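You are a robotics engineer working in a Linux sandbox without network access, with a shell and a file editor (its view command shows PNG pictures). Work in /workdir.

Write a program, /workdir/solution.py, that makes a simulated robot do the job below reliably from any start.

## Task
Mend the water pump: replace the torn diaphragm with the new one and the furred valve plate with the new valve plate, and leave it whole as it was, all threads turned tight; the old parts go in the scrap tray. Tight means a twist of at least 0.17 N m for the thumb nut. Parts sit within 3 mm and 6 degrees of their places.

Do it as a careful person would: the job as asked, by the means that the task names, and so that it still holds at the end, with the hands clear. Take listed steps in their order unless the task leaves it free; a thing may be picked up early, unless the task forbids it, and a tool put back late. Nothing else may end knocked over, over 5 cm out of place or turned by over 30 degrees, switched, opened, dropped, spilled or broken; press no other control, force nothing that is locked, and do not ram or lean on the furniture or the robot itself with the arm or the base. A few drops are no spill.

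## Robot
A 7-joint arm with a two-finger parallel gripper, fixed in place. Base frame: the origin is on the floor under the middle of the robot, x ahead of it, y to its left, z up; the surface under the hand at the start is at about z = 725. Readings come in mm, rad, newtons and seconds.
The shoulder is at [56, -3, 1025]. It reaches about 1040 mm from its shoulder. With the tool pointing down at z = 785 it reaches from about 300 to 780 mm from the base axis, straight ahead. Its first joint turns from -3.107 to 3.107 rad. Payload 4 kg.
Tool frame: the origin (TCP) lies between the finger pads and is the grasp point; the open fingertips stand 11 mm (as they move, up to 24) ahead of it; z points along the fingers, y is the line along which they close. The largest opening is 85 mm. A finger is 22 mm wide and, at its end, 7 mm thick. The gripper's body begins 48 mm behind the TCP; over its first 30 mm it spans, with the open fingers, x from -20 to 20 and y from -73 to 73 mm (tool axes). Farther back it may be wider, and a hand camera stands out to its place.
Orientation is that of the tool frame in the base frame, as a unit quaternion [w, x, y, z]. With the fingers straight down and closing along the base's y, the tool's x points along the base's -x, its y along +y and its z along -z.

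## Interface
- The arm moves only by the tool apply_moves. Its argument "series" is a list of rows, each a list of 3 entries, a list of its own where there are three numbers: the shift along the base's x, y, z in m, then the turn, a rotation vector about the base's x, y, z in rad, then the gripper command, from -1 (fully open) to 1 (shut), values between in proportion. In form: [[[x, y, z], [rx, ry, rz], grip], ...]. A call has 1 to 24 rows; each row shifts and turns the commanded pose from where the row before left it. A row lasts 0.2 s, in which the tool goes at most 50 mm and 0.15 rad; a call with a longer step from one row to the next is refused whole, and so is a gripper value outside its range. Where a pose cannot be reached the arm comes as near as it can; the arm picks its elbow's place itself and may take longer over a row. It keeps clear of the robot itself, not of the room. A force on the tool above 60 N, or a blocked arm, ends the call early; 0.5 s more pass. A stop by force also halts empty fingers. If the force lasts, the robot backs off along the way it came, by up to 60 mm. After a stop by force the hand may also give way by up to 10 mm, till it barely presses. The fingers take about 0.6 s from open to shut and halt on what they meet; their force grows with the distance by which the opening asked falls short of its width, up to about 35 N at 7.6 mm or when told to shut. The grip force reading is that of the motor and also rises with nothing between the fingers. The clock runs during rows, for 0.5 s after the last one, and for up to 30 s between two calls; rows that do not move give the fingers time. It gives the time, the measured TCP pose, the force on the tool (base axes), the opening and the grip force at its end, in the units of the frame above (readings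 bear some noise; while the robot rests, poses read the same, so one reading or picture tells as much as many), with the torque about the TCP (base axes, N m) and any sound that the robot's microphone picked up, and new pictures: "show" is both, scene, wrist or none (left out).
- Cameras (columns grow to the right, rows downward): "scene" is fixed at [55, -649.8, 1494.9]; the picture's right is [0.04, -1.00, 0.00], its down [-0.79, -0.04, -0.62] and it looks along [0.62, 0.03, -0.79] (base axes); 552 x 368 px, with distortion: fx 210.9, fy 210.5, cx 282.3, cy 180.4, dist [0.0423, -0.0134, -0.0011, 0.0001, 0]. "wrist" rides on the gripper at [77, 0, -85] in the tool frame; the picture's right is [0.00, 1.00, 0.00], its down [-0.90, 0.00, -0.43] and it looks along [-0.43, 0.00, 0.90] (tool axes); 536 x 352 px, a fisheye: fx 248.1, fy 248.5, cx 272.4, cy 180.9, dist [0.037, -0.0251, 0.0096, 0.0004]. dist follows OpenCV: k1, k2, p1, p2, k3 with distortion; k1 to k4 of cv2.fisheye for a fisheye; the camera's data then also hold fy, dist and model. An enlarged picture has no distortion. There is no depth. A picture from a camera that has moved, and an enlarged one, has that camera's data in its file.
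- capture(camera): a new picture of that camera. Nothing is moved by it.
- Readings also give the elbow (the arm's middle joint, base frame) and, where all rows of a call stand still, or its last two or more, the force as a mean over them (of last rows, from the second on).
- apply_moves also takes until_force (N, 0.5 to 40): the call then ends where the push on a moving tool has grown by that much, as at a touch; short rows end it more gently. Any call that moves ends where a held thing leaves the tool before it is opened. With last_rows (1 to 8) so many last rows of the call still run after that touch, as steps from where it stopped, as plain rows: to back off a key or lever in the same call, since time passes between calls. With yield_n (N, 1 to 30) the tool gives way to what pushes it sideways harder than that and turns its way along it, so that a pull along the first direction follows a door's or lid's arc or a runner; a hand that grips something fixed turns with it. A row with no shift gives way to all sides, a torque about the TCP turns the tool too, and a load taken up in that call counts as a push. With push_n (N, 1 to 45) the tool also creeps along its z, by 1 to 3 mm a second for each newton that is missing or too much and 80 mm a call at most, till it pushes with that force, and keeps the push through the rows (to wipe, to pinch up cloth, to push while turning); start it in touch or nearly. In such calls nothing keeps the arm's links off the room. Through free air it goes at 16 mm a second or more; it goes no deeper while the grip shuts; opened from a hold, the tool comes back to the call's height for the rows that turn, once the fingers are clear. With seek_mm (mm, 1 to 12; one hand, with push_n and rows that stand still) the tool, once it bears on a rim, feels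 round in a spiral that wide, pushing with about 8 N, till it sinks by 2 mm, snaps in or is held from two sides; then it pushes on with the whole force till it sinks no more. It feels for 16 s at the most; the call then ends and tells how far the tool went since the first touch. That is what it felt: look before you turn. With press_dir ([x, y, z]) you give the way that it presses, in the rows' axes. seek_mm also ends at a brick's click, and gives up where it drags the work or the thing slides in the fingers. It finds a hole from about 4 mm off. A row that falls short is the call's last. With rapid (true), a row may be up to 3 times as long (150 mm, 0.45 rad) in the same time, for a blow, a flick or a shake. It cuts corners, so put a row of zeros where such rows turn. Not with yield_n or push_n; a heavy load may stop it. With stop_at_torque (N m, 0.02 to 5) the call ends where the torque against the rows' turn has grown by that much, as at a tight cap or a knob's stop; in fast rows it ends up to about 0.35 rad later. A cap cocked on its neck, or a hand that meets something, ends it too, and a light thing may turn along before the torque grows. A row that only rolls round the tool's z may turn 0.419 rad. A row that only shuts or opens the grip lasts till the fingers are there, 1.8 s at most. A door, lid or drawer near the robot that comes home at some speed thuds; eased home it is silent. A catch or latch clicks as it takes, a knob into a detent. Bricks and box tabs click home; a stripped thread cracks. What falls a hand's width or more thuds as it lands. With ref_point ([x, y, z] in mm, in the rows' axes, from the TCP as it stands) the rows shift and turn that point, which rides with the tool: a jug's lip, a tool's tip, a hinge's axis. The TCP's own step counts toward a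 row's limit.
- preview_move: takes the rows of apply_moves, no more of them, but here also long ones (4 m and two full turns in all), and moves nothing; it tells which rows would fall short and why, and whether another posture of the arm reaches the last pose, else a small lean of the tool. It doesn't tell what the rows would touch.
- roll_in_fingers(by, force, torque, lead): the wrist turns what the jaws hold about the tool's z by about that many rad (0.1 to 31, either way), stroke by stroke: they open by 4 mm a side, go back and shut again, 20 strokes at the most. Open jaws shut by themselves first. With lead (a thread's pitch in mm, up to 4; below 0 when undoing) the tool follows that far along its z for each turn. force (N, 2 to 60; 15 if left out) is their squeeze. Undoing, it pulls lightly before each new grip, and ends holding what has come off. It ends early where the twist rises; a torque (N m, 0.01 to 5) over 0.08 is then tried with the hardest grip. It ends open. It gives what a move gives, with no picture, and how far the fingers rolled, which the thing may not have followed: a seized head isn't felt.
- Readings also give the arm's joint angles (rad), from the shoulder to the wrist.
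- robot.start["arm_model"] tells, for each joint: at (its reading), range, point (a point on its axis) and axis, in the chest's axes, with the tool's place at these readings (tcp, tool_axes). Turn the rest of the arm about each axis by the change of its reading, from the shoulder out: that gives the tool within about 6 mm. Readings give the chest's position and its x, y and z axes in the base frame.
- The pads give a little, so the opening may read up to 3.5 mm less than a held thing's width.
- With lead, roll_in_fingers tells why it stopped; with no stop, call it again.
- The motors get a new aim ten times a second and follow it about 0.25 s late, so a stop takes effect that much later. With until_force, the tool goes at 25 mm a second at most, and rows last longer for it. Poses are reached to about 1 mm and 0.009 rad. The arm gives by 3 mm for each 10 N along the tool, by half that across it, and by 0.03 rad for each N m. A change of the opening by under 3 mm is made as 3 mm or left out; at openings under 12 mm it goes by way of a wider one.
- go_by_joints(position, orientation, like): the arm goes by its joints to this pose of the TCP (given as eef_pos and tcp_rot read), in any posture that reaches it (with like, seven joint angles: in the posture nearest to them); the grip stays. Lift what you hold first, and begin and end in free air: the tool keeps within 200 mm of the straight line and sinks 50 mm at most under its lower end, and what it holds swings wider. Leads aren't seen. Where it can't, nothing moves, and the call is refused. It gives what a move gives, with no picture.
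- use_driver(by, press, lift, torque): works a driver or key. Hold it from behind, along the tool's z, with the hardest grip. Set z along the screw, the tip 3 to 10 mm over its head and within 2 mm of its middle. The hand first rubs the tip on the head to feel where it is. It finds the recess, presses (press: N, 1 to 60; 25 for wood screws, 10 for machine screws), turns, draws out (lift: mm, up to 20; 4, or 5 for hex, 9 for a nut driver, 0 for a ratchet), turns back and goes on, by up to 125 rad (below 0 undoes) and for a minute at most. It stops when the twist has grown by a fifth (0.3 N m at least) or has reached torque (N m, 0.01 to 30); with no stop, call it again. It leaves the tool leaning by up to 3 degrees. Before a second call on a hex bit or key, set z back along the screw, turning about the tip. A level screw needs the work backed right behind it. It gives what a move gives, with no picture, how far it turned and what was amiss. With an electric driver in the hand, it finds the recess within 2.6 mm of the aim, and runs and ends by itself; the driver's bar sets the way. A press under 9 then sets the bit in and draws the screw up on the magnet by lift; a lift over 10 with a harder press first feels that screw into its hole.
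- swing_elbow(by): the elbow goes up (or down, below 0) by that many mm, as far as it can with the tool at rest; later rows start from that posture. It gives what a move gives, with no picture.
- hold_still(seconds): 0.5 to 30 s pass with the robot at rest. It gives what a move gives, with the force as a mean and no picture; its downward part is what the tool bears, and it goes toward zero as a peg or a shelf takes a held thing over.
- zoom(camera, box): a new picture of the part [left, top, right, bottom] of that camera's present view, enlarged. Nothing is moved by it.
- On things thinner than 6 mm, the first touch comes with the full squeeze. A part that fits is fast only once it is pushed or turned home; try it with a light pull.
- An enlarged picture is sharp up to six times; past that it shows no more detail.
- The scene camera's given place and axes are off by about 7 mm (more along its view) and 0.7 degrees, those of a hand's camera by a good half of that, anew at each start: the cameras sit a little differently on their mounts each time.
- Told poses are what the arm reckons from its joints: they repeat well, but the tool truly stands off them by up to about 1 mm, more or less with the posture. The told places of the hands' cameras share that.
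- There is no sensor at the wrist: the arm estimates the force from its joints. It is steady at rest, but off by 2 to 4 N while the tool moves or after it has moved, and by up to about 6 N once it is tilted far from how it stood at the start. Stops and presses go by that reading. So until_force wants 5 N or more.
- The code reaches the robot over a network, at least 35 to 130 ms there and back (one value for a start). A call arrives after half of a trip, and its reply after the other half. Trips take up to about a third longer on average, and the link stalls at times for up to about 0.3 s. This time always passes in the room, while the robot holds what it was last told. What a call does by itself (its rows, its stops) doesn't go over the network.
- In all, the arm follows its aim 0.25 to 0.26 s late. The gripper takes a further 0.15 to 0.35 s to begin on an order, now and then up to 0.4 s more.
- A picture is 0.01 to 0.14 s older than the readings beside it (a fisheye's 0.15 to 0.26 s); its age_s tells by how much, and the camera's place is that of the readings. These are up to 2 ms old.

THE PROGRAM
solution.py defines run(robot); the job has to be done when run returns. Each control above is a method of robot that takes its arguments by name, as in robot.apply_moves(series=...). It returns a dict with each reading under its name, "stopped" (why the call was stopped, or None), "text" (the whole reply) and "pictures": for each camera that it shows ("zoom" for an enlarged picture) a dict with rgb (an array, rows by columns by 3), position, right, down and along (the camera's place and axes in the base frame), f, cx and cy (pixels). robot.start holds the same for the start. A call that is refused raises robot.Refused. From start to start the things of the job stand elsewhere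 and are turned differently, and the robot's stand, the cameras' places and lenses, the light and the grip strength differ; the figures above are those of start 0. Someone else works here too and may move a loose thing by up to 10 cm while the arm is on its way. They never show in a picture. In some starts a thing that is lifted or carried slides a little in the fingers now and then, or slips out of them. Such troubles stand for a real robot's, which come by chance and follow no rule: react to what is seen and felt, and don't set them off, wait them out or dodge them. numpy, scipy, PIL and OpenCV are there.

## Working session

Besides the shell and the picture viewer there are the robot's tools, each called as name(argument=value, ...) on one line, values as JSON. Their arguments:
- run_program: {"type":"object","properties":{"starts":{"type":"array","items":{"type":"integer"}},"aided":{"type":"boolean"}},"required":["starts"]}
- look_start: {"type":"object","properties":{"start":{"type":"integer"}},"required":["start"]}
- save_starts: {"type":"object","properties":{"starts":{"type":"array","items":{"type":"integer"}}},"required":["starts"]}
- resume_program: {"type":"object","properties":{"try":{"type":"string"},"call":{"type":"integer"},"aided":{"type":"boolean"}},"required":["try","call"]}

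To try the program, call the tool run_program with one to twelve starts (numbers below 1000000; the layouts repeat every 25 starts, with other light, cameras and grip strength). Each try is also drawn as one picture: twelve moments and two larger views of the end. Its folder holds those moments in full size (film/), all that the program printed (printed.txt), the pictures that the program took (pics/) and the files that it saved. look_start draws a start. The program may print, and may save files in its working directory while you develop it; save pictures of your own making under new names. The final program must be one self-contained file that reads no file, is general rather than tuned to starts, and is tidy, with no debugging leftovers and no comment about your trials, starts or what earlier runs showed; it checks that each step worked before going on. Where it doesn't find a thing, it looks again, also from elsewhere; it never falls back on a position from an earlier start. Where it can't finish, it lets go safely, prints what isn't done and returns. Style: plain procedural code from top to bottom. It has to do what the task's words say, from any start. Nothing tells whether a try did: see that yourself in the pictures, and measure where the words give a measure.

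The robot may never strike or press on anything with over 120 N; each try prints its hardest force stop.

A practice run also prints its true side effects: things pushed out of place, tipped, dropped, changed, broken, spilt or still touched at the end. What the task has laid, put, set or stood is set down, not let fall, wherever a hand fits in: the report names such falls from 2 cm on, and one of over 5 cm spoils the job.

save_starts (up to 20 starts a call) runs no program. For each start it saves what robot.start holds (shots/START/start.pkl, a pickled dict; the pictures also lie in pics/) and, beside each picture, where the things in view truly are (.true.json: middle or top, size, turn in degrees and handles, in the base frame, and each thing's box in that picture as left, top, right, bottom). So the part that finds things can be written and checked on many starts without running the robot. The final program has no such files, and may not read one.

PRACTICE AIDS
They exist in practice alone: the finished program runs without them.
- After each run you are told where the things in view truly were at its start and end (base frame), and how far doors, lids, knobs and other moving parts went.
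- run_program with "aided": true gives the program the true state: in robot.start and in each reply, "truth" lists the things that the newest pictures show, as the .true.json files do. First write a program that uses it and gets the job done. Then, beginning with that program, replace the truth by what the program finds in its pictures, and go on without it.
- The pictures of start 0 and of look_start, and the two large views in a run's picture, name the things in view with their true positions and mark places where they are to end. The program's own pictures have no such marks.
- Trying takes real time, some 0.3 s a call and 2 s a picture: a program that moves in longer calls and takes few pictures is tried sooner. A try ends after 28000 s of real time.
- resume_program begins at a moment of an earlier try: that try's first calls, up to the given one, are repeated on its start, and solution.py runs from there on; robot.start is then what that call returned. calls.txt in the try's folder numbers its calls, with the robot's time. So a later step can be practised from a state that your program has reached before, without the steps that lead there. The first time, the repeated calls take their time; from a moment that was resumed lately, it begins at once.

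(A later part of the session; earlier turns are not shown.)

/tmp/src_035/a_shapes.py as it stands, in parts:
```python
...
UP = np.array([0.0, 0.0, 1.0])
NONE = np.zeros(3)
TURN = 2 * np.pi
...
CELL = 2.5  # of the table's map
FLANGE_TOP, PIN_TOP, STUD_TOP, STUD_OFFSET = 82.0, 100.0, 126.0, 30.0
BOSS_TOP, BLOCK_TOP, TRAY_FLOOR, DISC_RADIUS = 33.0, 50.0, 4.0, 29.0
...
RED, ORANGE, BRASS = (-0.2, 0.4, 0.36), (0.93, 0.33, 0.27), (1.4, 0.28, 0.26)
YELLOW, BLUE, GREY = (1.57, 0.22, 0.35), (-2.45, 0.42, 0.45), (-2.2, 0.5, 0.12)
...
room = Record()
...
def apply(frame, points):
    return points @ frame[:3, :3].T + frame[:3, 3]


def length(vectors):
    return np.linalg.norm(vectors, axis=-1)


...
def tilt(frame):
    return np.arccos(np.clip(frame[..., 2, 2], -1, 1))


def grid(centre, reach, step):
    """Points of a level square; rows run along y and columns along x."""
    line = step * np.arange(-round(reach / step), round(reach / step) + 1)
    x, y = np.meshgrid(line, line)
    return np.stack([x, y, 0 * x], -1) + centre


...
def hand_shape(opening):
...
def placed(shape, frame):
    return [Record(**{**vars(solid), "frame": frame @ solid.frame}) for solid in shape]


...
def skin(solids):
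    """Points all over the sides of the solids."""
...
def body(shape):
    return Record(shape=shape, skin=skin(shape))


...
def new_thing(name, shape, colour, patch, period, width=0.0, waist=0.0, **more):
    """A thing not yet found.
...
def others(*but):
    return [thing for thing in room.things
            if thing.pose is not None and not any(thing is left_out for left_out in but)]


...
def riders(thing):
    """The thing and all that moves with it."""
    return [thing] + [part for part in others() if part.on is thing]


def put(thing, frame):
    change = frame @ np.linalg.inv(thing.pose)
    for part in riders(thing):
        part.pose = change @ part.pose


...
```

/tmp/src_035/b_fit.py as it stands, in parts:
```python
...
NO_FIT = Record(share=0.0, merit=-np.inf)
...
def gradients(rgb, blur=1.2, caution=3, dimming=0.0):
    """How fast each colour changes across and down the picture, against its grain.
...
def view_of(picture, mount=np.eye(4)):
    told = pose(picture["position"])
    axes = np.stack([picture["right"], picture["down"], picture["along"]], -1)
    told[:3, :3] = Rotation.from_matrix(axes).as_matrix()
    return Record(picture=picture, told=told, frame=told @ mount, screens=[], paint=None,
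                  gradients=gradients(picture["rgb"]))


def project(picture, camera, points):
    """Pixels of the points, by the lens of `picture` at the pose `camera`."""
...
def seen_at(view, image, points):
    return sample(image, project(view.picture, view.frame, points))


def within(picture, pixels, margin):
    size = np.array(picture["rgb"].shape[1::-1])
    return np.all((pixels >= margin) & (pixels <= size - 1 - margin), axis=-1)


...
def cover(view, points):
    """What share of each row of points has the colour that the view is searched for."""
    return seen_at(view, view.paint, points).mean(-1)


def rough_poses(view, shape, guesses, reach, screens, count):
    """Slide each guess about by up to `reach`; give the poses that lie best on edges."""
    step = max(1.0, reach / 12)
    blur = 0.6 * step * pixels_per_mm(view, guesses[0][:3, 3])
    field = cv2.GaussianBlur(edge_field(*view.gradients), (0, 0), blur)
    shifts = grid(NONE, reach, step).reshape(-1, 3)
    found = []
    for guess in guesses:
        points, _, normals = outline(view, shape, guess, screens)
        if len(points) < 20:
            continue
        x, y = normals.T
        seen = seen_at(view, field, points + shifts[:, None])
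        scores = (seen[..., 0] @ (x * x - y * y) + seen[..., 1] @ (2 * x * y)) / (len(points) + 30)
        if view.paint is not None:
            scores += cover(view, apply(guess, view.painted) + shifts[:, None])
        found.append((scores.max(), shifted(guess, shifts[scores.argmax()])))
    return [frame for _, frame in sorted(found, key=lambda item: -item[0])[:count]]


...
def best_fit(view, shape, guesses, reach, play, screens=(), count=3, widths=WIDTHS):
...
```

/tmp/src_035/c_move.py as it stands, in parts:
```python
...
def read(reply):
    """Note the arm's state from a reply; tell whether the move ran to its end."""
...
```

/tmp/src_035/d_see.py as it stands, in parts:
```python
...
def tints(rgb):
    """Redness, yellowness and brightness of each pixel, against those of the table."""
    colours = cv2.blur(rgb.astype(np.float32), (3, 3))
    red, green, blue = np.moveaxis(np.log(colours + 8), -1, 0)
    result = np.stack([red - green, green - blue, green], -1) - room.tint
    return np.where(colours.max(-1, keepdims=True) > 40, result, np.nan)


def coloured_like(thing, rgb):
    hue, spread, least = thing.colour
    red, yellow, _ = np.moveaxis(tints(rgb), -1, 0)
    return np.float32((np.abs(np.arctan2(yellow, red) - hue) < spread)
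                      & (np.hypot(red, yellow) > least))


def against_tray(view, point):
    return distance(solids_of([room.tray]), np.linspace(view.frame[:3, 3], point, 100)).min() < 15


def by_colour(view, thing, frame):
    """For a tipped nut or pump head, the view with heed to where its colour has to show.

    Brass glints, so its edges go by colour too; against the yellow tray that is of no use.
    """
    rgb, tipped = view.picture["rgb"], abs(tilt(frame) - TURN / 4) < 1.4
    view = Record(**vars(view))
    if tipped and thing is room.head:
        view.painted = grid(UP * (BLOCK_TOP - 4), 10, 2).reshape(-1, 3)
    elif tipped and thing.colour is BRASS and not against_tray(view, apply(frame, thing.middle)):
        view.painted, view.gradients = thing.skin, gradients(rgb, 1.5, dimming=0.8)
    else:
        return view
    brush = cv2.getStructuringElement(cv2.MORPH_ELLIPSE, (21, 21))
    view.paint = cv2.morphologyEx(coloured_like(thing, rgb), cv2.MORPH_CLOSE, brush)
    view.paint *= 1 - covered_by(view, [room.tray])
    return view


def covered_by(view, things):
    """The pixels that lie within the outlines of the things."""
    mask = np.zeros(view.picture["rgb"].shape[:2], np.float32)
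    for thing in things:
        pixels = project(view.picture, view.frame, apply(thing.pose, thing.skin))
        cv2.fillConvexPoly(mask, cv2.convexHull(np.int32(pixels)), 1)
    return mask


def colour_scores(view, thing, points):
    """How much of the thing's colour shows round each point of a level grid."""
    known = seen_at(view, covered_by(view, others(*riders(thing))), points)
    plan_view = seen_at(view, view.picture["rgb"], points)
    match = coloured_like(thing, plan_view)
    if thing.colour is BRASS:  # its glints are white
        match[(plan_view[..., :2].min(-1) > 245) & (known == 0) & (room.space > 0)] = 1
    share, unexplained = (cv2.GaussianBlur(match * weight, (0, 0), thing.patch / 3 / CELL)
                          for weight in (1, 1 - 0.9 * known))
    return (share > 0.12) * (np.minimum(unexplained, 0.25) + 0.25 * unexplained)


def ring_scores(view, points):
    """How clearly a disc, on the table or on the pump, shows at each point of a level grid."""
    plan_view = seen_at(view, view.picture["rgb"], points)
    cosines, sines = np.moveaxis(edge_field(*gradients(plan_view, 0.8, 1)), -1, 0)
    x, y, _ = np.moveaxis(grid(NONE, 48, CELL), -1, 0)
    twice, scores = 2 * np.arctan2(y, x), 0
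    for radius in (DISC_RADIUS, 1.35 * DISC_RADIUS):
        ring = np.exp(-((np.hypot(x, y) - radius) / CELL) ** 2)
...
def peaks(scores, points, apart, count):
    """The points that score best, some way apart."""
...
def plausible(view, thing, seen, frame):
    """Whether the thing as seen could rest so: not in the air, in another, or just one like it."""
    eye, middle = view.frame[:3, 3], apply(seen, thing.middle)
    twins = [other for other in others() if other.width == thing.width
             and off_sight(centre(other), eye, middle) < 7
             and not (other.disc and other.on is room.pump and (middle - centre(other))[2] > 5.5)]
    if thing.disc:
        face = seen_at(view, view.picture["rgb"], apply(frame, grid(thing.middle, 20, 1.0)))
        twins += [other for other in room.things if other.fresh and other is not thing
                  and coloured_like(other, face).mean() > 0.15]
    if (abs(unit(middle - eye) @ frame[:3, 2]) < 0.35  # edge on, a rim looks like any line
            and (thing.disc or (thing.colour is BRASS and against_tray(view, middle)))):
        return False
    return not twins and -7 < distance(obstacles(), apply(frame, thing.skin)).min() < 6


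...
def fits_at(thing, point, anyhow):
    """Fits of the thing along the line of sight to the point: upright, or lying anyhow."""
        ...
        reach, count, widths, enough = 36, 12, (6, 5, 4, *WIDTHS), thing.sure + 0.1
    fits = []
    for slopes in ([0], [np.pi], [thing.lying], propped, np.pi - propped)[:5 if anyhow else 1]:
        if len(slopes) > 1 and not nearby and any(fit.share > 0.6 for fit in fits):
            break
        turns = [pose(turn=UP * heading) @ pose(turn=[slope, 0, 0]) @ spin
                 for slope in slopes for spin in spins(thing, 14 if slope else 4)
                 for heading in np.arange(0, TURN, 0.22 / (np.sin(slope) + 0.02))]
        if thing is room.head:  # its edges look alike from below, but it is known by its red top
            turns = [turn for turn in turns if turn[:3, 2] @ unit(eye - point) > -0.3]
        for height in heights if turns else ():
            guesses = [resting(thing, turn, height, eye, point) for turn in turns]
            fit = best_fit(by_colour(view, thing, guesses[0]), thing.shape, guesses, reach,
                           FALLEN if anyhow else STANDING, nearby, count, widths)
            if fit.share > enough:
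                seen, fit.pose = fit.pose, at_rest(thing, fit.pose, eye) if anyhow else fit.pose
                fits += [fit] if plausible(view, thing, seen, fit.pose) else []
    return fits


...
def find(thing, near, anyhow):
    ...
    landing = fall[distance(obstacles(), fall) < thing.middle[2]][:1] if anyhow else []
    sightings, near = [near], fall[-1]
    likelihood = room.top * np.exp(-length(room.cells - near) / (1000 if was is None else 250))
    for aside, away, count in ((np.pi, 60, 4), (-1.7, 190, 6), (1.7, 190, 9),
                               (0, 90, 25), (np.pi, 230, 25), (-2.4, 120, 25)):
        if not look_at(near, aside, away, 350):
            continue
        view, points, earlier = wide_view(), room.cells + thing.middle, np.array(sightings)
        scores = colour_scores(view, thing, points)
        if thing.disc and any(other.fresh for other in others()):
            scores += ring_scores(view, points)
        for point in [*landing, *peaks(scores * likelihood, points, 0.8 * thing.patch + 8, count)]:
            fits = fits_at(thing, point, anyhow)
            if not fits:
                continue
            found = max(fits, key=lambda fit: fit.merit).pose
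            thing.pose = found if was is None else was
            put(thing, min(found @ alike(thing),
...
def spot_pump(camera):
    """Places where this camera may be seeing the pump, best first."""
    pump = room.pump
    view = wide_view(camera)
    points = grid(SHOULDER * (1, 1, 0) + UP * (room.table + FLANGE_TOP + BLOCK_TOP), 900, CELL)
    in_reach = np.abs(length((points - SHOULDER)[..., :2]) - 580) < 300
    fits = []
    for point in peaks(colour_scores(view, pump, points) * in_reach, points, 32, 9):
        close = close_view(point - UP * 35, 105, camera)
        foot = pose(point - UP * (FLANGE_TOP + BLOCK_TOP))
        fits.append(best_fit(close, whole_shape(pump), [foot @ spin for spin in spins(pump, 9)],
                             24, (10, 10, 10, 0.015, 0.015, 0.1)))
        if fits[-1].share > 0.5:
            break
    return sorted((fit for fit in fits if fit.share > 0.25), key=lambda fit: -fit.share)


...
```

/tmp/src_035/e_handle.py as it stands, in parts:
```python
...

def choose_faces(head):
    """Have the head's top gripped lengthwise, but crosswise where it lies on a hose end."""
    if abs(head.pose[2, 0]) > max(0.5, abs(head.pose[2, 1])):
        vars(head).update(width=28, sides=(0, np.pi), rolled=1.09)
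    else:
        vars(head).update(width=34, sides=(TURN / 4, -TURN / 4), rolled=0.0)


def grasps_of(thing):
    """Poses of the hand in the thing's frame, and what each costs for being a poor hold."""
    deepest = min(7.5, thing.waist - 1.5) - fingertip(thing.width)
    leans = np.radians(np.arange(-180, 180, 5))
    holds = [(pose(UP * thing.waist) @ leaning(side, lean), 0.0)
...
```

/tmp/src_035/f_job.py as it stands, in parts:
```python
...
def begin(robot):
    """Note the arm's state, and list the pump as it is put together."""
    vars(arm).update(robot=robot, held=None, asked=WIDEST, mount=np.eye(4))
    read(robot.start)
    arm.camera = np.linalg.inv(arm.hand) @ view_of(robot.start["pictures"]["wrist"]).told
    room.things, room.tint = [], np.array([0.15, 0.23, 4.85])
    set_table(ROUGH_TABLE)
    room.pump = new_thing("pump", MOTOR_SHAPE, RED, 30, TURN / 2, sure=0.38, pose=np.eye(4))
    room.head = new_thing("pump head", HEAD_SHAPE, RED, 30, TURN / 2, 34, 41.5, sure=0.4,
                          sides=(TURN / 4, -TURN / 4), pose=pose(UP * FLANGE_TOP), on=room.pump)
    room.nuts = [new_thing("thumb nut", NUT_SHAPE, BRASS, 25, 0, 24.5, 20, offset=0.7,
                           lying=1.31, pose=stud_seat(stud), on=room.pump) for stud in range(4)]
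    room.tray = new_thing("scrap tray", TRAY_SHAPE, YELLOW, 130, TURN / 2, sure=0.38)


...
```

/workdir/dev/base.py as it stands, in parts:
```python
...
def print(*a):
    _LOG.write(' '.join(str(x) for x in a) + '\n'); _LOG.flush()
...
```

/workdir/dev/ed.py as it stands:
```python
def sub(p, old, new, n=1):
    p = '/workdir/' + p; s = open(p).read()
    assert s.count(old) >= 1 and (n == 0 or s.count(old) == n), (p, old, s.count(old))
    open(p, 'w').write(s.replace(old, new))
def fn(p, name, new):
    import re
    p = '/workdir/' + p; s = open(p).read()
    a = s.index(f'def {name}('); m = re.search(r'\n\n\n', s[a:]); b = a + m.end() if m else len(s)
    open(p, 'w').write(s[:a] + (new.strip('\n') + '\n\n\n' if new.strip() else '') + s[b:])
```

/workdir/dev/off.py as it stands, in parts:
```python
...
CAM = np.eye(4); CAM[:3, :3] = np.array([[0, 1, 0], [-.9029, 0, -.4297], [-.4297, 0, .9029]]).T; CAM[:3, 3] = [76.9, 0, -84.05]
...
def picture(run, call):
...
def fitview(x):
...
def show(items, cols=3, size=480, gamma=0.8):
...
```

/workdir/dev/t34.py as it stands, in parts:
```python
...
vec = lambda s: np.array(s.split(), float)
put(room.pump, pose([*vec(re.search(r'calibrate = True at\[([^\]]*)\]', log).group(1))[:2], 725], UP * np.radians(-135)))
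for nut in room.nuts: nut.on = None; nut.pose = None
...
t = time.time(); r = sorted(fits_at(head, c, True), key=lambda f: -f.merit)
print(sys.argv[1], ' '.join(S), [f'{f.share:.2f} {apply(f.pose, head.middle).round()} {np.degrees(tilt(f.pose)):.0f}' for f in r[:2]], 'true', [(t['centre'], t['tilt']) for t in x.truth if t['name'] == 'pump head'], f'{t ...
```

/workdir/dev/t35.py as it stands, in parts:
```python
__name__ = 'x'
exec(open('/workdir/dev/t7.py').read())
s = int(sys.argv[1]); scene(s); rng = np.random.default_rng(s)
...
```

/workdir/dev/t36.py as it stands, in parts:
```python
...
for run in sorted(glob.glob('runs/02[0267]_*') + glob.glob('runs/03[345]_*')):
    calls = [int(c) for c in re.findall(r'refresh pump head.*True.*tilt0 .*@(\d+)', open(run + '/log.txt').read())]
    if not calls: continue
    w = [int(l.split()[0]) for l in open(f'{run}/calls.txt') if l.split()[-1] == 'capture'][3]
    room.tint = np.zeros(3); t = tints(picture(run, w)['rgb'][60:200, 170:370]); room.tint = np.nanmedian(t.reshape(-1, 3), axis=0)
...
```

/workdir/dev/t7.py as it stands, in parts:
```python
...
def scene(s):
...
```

```bash
cd /workdir && python3 - <<'EOF'
exec(open('dev/ed.py').read())
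fn('src/b_fit.py', 'cover', '''def cover(view, frame, shifts):
    """What share of a thing's coloured part lies on that colour, at each shift of its pose."""
    if view.paint is None:
        return np.ones(len(shifts))
    return seen_at(view, view.paint, apply(frame, view.painted) + shifts[:, None]).mean(-1)
''')
sub('src/b_fit.py', '''    for guess in guesses:
        points, _, normals''', '''    for guess in guesses:
        scores = cover(view, guess, shifts)
        if scores.max() < 0.4:
            continue
        points, _, normals''')
sub('src/b_fit.py', '''        scores = (seen[..., 0] @ (x * x - y * y) + seen[..., 1] @ (2 * x * y)) / (len(points) + 30)
        if view.paint is not None:
            scores += cover(view, apply(guess, view.painted) + shifts[:, None])
''', '''        scores += (seen[..., 0] @ (x * x - y * y) + seen[..., 1] @ (2 * x * y)) / (len(points) + 30)
''')
sub('src/b_fit.py', '''    if view.paint is not None:
        fits = [fit for fit in fits
                if fit.share and cover(view, apply(fit.pose, view.painted[None])) > 0.55]
''', '''    fits = [fit for fit in fits if fit is not NO_FIT and cover(view, fit.pose, NONE[None]) > 0.55]
''')
sub('src/d_see.py', '''def coloured_like(thing, rgb):
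    hue, spread, least = thing.colour
''', '''def coloured(colour, rgb):
    hue, spread, least = colour
''')
sub('src/d_see.py', 'coloured_like(other, face)', 'coloured(other.colour, face)')
fn('src/d_see.py', 'by_colour', '''def covered_by(view, things):
    """The pixels that lie within the outlines of the things and of the fingers."""
    mask = np.zeros(view.picture["rgb"].shape[:2], np.float32)
    for points in ([apply(thing.pose, thing.skin) for thing in things]
                   + [skin([solid]) for solid in view.screens[-6:]]):
        pixels = project(view.picture, view.frame, points)
        cv2.fillConvexPoly(mask, cv2.convexHull(np.int32(pixels)), 1)
    return mask


def by_colour(view, thing, frame):
    """For the pump head or a tipped nut, the view with heed to where its colour has to show.

    The head's edges look alike from above and below. Brass glints, so its edges go by
    colour too; against the yellow tray that is of no use.
    """
    view, rgb = Record(**vars(view)), view.picture["rgb"]
    if thing is room.head:
        view.paint = coloured(RED, rgb) if tilt(frame) < 2.6 else 1 - coloured(RED, rgb)
        view.painted = grid(UP * (BLOCK_TOP - 4), 10, 2).reshape(-1, 3)
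    elif (thing.colour is BRASS and abs(tilt(frame) - TURN / 4) < 1.4
          and not against_tray(view, apply(frame, thing.middle))):
        brush = cv2.getStructuringElement(cv2.MORPH_ELLIPSE, (21, 21))
        view.paint = cv2.morphologyEx(coloured(BRASS, rgb), cv2.MORPH_CLOSE, brush)
        view.paint *= 1 - covered_by(view, [apply(room.tray.pose, room.tray.skin)])
        view.painted, view.gradients = thing.skin, gradients(rgb, 1.5, dimming=0.8)
    return view
''')
s = open('src/d_see.py').read()
a = s.index('def covered_by(view, things):\n    """The pixels that lie within the outlines of the things."""'); b = s.index('def colour_scores')
open('src/d_see.py', 'w').write(s[:a] + s[b:])
fn('src/d_see.py', 'covered_by', '''def covered_by(view, clouds):
    """The pixels that lie within the outline of any of the clouds of points."""
    mask = np.zeros(view.picture["rgb"].shape[:2], np.float32)
    for points in clouds:
        pixels = project(view.picture, view.frame, points)
        cv2.fillConvexPoly(mask, cv2.convexHull(np.int32(pixels)), 1)
    return mask
''')
fn('src/d_see.py', 'colour_scores', '''def colour_scores(view, thing, colour, points):
    """How much of a colour of the thing shows round each point of a level grid."""
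    things = [apply(other.pose, other.skin) for other in others(*riders(thing))]
    fingers = [skin([solid]) for solid in view.screens[-6:] if colour is GREY]
    known = seen_at(view, covered_by(view, things + fingers), points)
    plan_view = seen_at(view, view.picture["rgb"], points)
    match = coloured(colour, plan_view)
    if colour is BRASS:  # its glints are white
        match[(plan_view[..., :2].min(-1) > 245) & (known == 0) & (room.space > 0)] = 1
    share, unexplained = (cv2.GaussianBlur(match * weight, (0, 0), thing.patch / 3 / CELL)
                          for weight in (1, 1 - 0.9 * known))
    return (share > 0.12) * (np.minimum(unexplained, 0.25) + 0.25 * unexplained)
''')
sub('src/d_see.py', '''        scores = colour_scores(view, thing, points)
        if thing.disc and''', '''        scores = colour_scores(view, thing, thing.colour, points)
        if thing is room.head:  # overturned, it shows no red
            scores += 0.3 * colour_scores(view, thing, GREY, points)
        elif thing.disc and''')
sub('src/d_see.py', 'colour_scores(view, pump, points)', 'colour_scores(view, pump, RED, points)')
sub('src/d_see.py', '''        if thing is room.head:  # its edges look alike from below, but it is known by its red top
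''', '''        if thing is room.head and slopes[0] < np.pi:  # its red top has to show
''')
sub('src/d_see.py', 'best_fit(by_colour(view, thing, guesses[0])', 'best_fit(by_colour(view, thing, guesses[-1])')
fn('src/e_handle.py', 'choose_faces', '''def choose_faces(head):
    """Have the head gripped by its top: lengthwise, or crosswise where it lies on a hose end.

    Where it lies on its top, it is gripped by its body.
    """
    if tilt(head.pose) > 2.3:
        vars(head).update(width=66, waist=12, sides=(0, np.pi), rolled=1.09)
    elif abs(head.pose[2, 0]) > max(0.5, abs(head.pose[2, 1])):
        vars(head).update(width=28, waist=41.5, sides=(0, np.pi), rolled=1.09)
    else:
        vars(head).update(width=34, waist=41.5, sides=(TURN / 4, -TURN / 4), rolled=0.0)
''')
sub('src/f_job.py', '''TURN / 2, 34, 41.5, sure=0.4,
                          sides=(TURN / 4, -TURN / 4), pose=pose(UP * FLANGE_TOP), on=room.pump)''', '''TURN / 2, sure=0.4,
                          pose=pose(UP * FLANGE_TOP), on=room.pump)''')
sub('src/f_job.py', '''    room.nuts = [new_thing(''', '''    choose_faces(room.head)
    room.nuts = [new_thing(''')
EOF
grep -n "coloured_like" src/*.py; awk 'length > 100' src/*.py
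sed -e "s/for name, spin, slope in .*/for name, spin, slope in (('over', 0, np.pi),):/" dev/t35.py > dev/t37.py
cat > dev/t38.py <<'EOF'
__name__ = 'x'
exec(open('/workdir/dev/t7.py').read())
import re
vec = lambda s: np.array(s.split(), float)
for run, c in (('034_start18', (420, -528, 750)), ('035_start15', (328, -208, 750)), ('035_start22', None)):
    run = 'runs/' + run
    scene(4); room.furniture = room.furniture[:1]; log = open(run + '/log.txt').read()
    put(room.pump, pose([*vec(re.search(r'calibrate = True at\[([^\]]*)\]', log).group(1))[:2], 725], UP * np.radians(-135)))
    for nut in room.nuts: nut.on = None; nut.pose = None
    head = room.head; head.on = None; head.pose = None; room.cells = grid(room.pump.pose[:3, 3], 550, CELL)
    X = fits(run); z = fitview(X[-1]); mount = np.linalg.inv(z.told) @ z.frame
    caps = [int(l.split()[0]) for l in open(f'{run}/calls.txt') if l.split()[-1] == 'capture']
    room.tint = np.zeros(3); room.tint = np.nanmedian(tints(picture(run, caps[3])['rgb'][60:200, 170:370]).reshape(-1, 3), axis=0)
    for w in caps[-5:]:
        v = view_of(picture(run, w), mount); v.screens = placed(hand_shape(85), v.told @ np.linalg.inv(CAM)); pts = room.cells + head.middle
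        d = length(room.cells - room.pump.pose[:3, 3])
        P = peaks(colour_scores(v, head, GREY, pts) * np.exp(-d / 250) * (d < 240), pts, 32, 4); print(run, w, [p[:2].round().tolist() for p in P])
        c = c or tuple(P[0])
    for call in sorted({x.call for x in X})[-6:]:
        v = fitview([x for x in X if x.call == call][0]); close_view = lambda *a: v
        if within(v.picture, project(v.picture, v.frame, np.array(c, float)), 50):
            t = time.time(); r = sorted(fits_at(head, np.array(c) + [10., -12, 0], True), key=lambda f: -f.merit)
            print(' ', call, [f'{f.share:.2f} {apply(f.pose, head.middle).round()} {np.degrees(tilt(f.pose)):.0f}' for f in r[:3]], f'{time.time() - t:.0f}s', flush=True)
EOF
(OMP_NUM_THREADS=1 timeout 550 python3 dev/t38.py > /tmp/t38.txt 2>&1 &) ; (echo 4; echo 0; echo 7) | OMP_NUM_THREADS=1 timeout 550 xargs -P 2 -I{} python3 dev/t37.py {}; sleep 15; cat /tmp/t38.txt
```

```text
4 over ['90>90>0', '90>90>0', '90>90>0', '90>90>0', '90>90>0', '90>90>0', '90>90>0', '90>90>0']
0 over ['107>?', '90>X', '90>X', '107>?', '107>?', '90>X', '90>X', '107>?']
7 over ['107>?', '90>90>0', '90>90>0', '107>?', '107>?', '90>90>0', '90>90>0', '107>?']
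runs/034_start18 369 [[411.0, -526.0], [441.0, -539.0], [386.0, -546.0], [436.0, -506.0]]
runs/034_start18 372 [[411.0, -531.0], [431.0, -506.0], [371.0, -561.0], [429.0, -559.0]]
runs/034_start18 376 [[414.0, -536.0], [434.0, -511.0], [384.0, -549.0], [444.0, -549.0]]
runs/034_start18 379 [[416.0, -529.0], [446.0, -516.0], [399.0, -556.0], [419.0, -496.0]]
runs/034_start18 383 [[404.0, -529.0], [424.0, -504.0], [434.0, -541.0], [391.0, -559.0]]
  367 [] 12s
  370 ['0.56 [ 420. -528.  749.] 180'] 15s
  373 ['0.63 [ 419. -528.  749.] 180'] 7s
  377 ['0.52 [ 419. -527.  749.] 180'] 7s
```

```bash
cd /workdir; cat /tmp/t38.txt; ls src; wc -l src/*.py; diff -r /tmp/src_035 src
```

```text
runs/034_start18 369 [[411.0, -526.0], [441.0, -539.0], [386.0, -546.0], [436.0, -506.0]]
runs/034_start18 372 [[411.0, -531.0], [431.0, -506.0], [371.0, -561.0], [429.0, -559.0]]
runs/034_start18 376 [[414.0, -536.0], [434.0, -511.0], [384.0, -549.0], [444.0, -549.0]]
runs/034_start18 379 [[416.0, -529.0], [446.0, -516.0], [399.0, -556.0], [419.0, -496.0]]
runs/034_start18 383 [[404.0, -529.0], [424.0, -504.0], [434.0, -541.0], [391.0, -559.0]]
  367 [] 12s
  370 ['0.56 [ 420. -528.  749.] 180'] 15s
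  373 ['0.63 [ 419. -528.  749.] 180'] 7s
  377 ['0.52 [ 419. -527.  749.] 180'] 7s
  380 ['0.62 [ 420. -528.  749.] 180'] 27s
a_shapes.py
b_fit.py
c_move.py
d_see.py
e_handle.py
f_job.py
  318 src/a_shapes.py
  181 src/b_fit.py
  179 src/c_move.py
  493 src/d_see.py
  476 src/e_handle.py
  288 src/f_job.py
 1935 total
diff -r /tmp/src_035/b_fit.py src/b_fit.py
78,80c78,82
< def cover(view, points):
<     """What share of each row of points has the colour that the view is searched for."""
<     return seen_at(view, view.paint, points).mean(-1)
---
> def cover(view, frame, shifts):
>     """What share of a thing's coloured part lies on that colour, at each shift of its pose."""
>     if view.paint is None:
>         return np.ones(len(shifts))
>     return seen_at(view, view.paint, apply(frame, view.painted) + shifts[:, None]).mean(-1)
90a93,95
>         scores = cover(view, guess, shifts)
>         if scores.max() < 0.4:
>             continue
96,98c101
<         scores = (seen[..., 0] @ (x * x - y * y) + seen[..., 1] @ (2 * x * y)) / (len(points) + 30)
<         if view.paint is not None:
<             scores += cover(view, apply(guess, view.painted) + shifts[:, None])
---
>         scores += (seen[..., 0] @ (x * x - y * y) + seen[..., 1] @ (2 * x * y)) / (len(points) + 30)
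175,177c178
<     if view.paint is not None:
<         fits = [fit for fit in fits
<                 if fit.share and cover(view, apply(fit.pose, view.painted[None])) > 0.55]
---
>     fits = [fit for fit in fits if fit is not NO_FIT and cover(view, fit.pose, NONE[None]) > 0.55]
diff -r /tmp/src_035/d_see.py src/d_see.py
57,58c57,58
< def coloured_like(thing, rgb):
<     hue, spread, least = thing.colour
---
> def coloured(colour, rgb):
>     hue, spread, least = colour
67a68,76
> def covered_by(view, clouds):
>     """The pixels that lie within the outline of any of the clouds of points."""
>     mask = np.zeros(view.picture["rgb"].shape[:2], np.float32)
>     for points in clouds:
>         pixels = project(view.picture, view.frame, points)
>         cv2.fillConvexPoly(mask, cv2.convexHull(np.int32(pixels)), 1)
>     return mask
> 
> 
69c78
<     """For a tipped nut or pump head, the view with heed to where its colour has to show.
---
>     """For the pump head or a tipped nut, the view with heed to where its colour has to show.
71c80,81
<     Brass glints, so its edges go by colour too; against the yellow tray that is of no use.
---
>     The head's edges look alike from above and below. Brass glints, so its edges go by
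>     colour too; against the yellow tray that is of no use.
73,75c83,85
<     rgb, tipped = view.picture["rgb"], abs(tilt(frame) - TURN / 4) < 1.4
<     view = Record(**vars(view))
<     if tipped and thing is room.head:
---
>     view, rgb = Record(**vars(view)), view.picture["rgb"]
>     if thing is room.head:
>         view.paint = coloured(RED, rgb) if tilt(frame) < 2.6 else 1 - coloured(RED, rgb)
77c87,91
<     elif tipped and thing.colour is BRASS and not against_tray(view, apply(frame, thing.middle)):
---
>     elif (thing.colour is BRASS and abs(tilt(frame) - TURN / 4) < 1.4
>           and not against_tray(view, apply(frame, thing.middle))):
>         brush = cv2.getStructuringElement(cv2.MORPH_ELLIPSE, (21, 21))
>         view.paint = cv2.morphologyEx(coloured(BRASS, rgb), cv2.MORPH_CLOSE, brush)
>         view.paint *= 1 - covered_by(view, [apply(room.tray.pose, room.tray.skin)])
79,83d92
<     else:
<         return view
<     brush = cv2.getStructuringElement(cv2.MORPH_ELLIPSE, (21, 21))
<     view.paint = cv2.morphologyEx(coloured_like(thing, rgb), cv2.MORPH_CLOSE, brush)
<     view.paint *= 1 - covered_by(view, [room.tray])
87,98c96,100
< def covered_by(view, things):
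<     """The pixels that lie within the outlines of the things."""
<     mask = np.zeros(view.picture["rgb"].shape[:2], np.float32)
<     for thing in things:
<         pixels = project(view.picture, view.frame, apply(thing.pose, thing.skin))
<         cv2.fillConvexPoly(mask, cv2.convexHull(np.int32(pixels)), 1)
<     return mask
< 
< 
< def colour_scores(view, thing, points):
<     """How much of the thing's colour shows round each point of a level grid."""
<     known = seen_at(view, covered_by(view, others(*riders(thing))), points)
---
> def colour_scores(view, thing, colour, points):
>     """How much of a colour of the thing shows round each point of a level grid."""
>     things = [apply(other.pose, other.skin) for other in others(*riders(thing))]
>     fingers = [skin([solid]) for solid in view.screens[-6:] if colour is GREY]
>     known = seen_at(view, covered_by(view, things + fingers), points)
100,101c102,103
<     match = coloured_like(thing, plan_view)
<     if thing.colour is BRASS:  # its glints are white
---
>     match = coloured(colour, plan_view)
>     if colour is BRASS:  # its glints are white
195c197
<                   and coloured_like(other, face).mean() > 0.15]
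---
>                   and coloured(other.colour, face).mean() > 0.15]
229c231
<         if thing is room.head:  # its edges look alike from below, but it is known by its red top
---
>         if thing is room.head and slopes[0] < np.pi:  # its red top has to show
233c235
<             fit = best_fit(by_colour(view, thing, guesses[0]), thing.shape, guesses, reach,
---
>             fit = best_fit(by_colour(view, thing, guesses[-1]), thing.shape, guesses, reach,
267,268c269,272
<         scores = colour_scores(view, thing, points)
<         if thing.disc and any(other.fresh for other in others()):
---
>         scores = colour_scores(view, thing, thing.colour, points)
>         if thing is room.head:  # overturned, it shows no red
>             scores += 0.3 * colour_scores(view, thing, GREY, points)
>         elif thing.disc and any(other.fresh for other in others()):
329c333
<     for point in peaks(colour_scores(view, pump, points) * in_reach, points, 32, 9):
---
>     for point in peaks(colour_scores(view, pump, RED, points) * in_reach, points, 32, 9):
diff -r /tmp/src_035/e_handle.py src/e_handle.py
87,89c87,94
<     """Have the head's top gripped lengthwise, but crosswise where it lies on a hose end."""
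<     if abs(head.pose[2, 0]) > max(0.5, abs(head.pose[2, 1])):
<         vars(head).update(width=28, sides=(0, np.pi), rolled=1.09)
---
>     """Have the head gripped by its top: lengthwise, or crosswise where it lies on a hose end.
> 
>     Where it lies on its top, it is gripped by its body.
>     """
>     if tilt(head.pose) > 2.3:
>         vars(head).update(width=66, waist=12, sides=(0, np.pi), rolled=1.09)
>     elif abs(head.pose[2, 0]) > max(0.5, abs(head.pose[2, 1])):
>         vars(head).update(width=28, waist=41.5, sides=(0, np.pi), rolled=1.09)
91c96
<         vars(head).update(width=34, sides=(TURN / 4, -TURN / 4), rolled=0.0)
---
>         vars(head).update(width=34, waist=41.5, sides=(TURN / 4, -TURN / 4), rolled=0.0)
diff -r /tmp/src_035/f_job.py src/f_job.py
165,166c165,167
<     room.head = new_thing("pump head", HEAD_SHAPE, RED, 30, TURN / 2, 34, 41.5, sure=0.4,
<                           sides=(TURN / 4, -TURN / 4), pose=pose(UP * FLANGE_TOP), on=room.pump)
---
>     room.head = new_thing("pump head", HEAD_SHAPE, RED, 30, TURN / 2, sure=0.4,
>                           pose=pose(UP * FLANGE_TOP), on=room.pump)
>     choose_faces(room.head)
```

```bash
cd /workdir; cat dev/build.sh; cat dev/x_head.py; cat dev/x_slip.py; cat dev/t38.py; ps aux | grep python | head
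```

```text
cd /workdir
if [ "$1" = final ]; then cat src/*.py > solution.py; else cat src/*.py dev/harness.py $2 > solution.py; fi
python3 -m py_compile solution.py
_rng = None
_follow, _take_hold2, _spare_place = follow, take_hold, spare_place
def follow(path, **stops):
    thing = arm.held
    if thing and getattr(thing, 'slip_at', None) is not None:
        ks = [k for k, p in enumerate(path) if length((p - thing.slip_from)[:3, 3]) > thing.slip_at]
        if ks:
            thing.slip_at = None; _H.dropped += 1
            _follow(path[:ks[0] + 1], **stops); arm.held = None; set_jaws(thing.width + 6); set_jaws(0)
            _log('!DROP', thing.name, _true(thing))
            raise Slipped('induced')
    return _follow(path, **stops)
def take_hold(thing):
    global _rng
    if _rng is None: _rng = np.random.default_rng(int(arm.robot.start['pictures']['wrist']['rgb'].sum()))
    r = _take_hold2(thing)
    thing.holds = getattr(thing, 'holds', 0) + 1; thing.slip_at = None; thing.slip_from = arm.hand
    if r and thing is room.head and thing.holds == 1:
        thing.slip_at = _rng.uniform(62, 80)
    return r
def scrap(disc, height):
    raise Stuck('TEST OVER')
_rng = None
_follow, _take_hold2, _spare_place = follow, take_hold, spare_place
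def follow(path, **stops):
    thing = arm.held
    if thing and getattr(thing, 'slip_at', None) is not None:
        ks = [k for k, p in enumerate(path) if length((p - thing.slip_from)[:3, 3]) > thing.slip_at]
        if ks:
            thing.slip_at = None; _H.dropped += 1
            _follow(path[:ks[0] + 1], **stops); arm.held = None; set_jaws(thing.width + 6); set_jaws(0)
            _log('!DROP', thing.name, _true(thing))
            raise Slipped('induced')
    return _follow(path, **stops)
def take_hold(thing):
    global _rng
    if _rng is None: _rng = np.random.default_rng(int(arm.robot.start['pictures']['wrist']['rgb'].sum()))
    r = _take_hold2(thing)
    thing.holds = getattr(thing, 'holds', 0) + 1; thing.slip_at = None; thing.slip_from = arm.hand
    if r and _H.dropped < 5 and thing.holds < 4 and _rng.random() < (0.4 if thing is room.head else 0.08 if 'nut' in thing.name else 0.15 if thing.fresh else 0.6 / thing.holds):
        thing.slip_at = _rng.uniform(25, 75) if over_pump(thing) else _rng.uniform(25, 130)
    return r
__name__ = 'x'
exec(open('/workdir/dev/t7.py').read())
import re
vec = lambda s: np.array(s.split(), float)
for run, c in (('034_start18', (420, -528, 750)), ('035_start15', (328, -208, 750)), ('035_start22', None)):
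    run = 'runs/' + run
    scene(4); room.furniture = room.furniture[:1]; log = open(run + '/log.txt').read()
    put(room.pump, pose([*vec(re.search(r'calibrate = True at\[([^\]]*)\]', log).group(1))[:2], 725], UP * np.radians(-135)))
    for nut in room.nuts: nut.on = None; nut.pose = None
    head = room.head; head.on = None; head.pose = None; room.cells = grid(room.pump.pose[:3, 3], 550, CELL)
    X = fits(run); z = fitview(X[-1]); mount = np.linalg.inv(z.told) @ z.frame
    caps = [int(l.split()[0]) for l in open(f'{run}/calls.txt') if l.split()[-1] == 'capture']
    room.tint = np.zeros(3); room.tint = np.nanmedian(tints(picture(run, caps[3])['rgb'][60:200, 170:370]).reshape(-1, 3), axis=0)
    for w in caps[-5:]:
        v = view_of(picture(run, w), mount); v.screens = placed(hand_shape(85), v.told @ np.linalg.inv(CAM)); pts = room.cells + head.middle
        d = length(room.cells - room.pump.pose[:3, 3])
        P = peaks(colour_scores(v, head, GREY, pts) * np.exp(-d / 250) * (d < 240), pts, 32, 4); print(run, w, [p[:2].round().tolist() for p in P])
        c = c or tuple(P[0])
    for call in sorted({x.call for x in X})[-6:]:
        v = fitview([x for x in X if x.call == call][0]); close_view = lambda *a: v
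        if within(v.picture, project(v.picture, v.frame, np.array(c, float)), 50):
            t = time.time(); r = sorted(fits_at(head, np.array(c) + [10., -12, 0], True), key=lambda f: -f.merit)
            print(' ', call, [f'{f.share:.2f} {apply(f.pose, head.middle).round()} {np.degrees(tilt(f.pose)):.0f}' for f in r[:3]], f'{time.time() - t:.0f}s', flush=True)
agent    14012  0.0  0.0   7696  3228 ?        S    11:58   0:00 timeout 550 python3 dev/t38.py
agent    14062  0.0  0.0   4320  2640 ?        S    11:59   0:00 grep python
```

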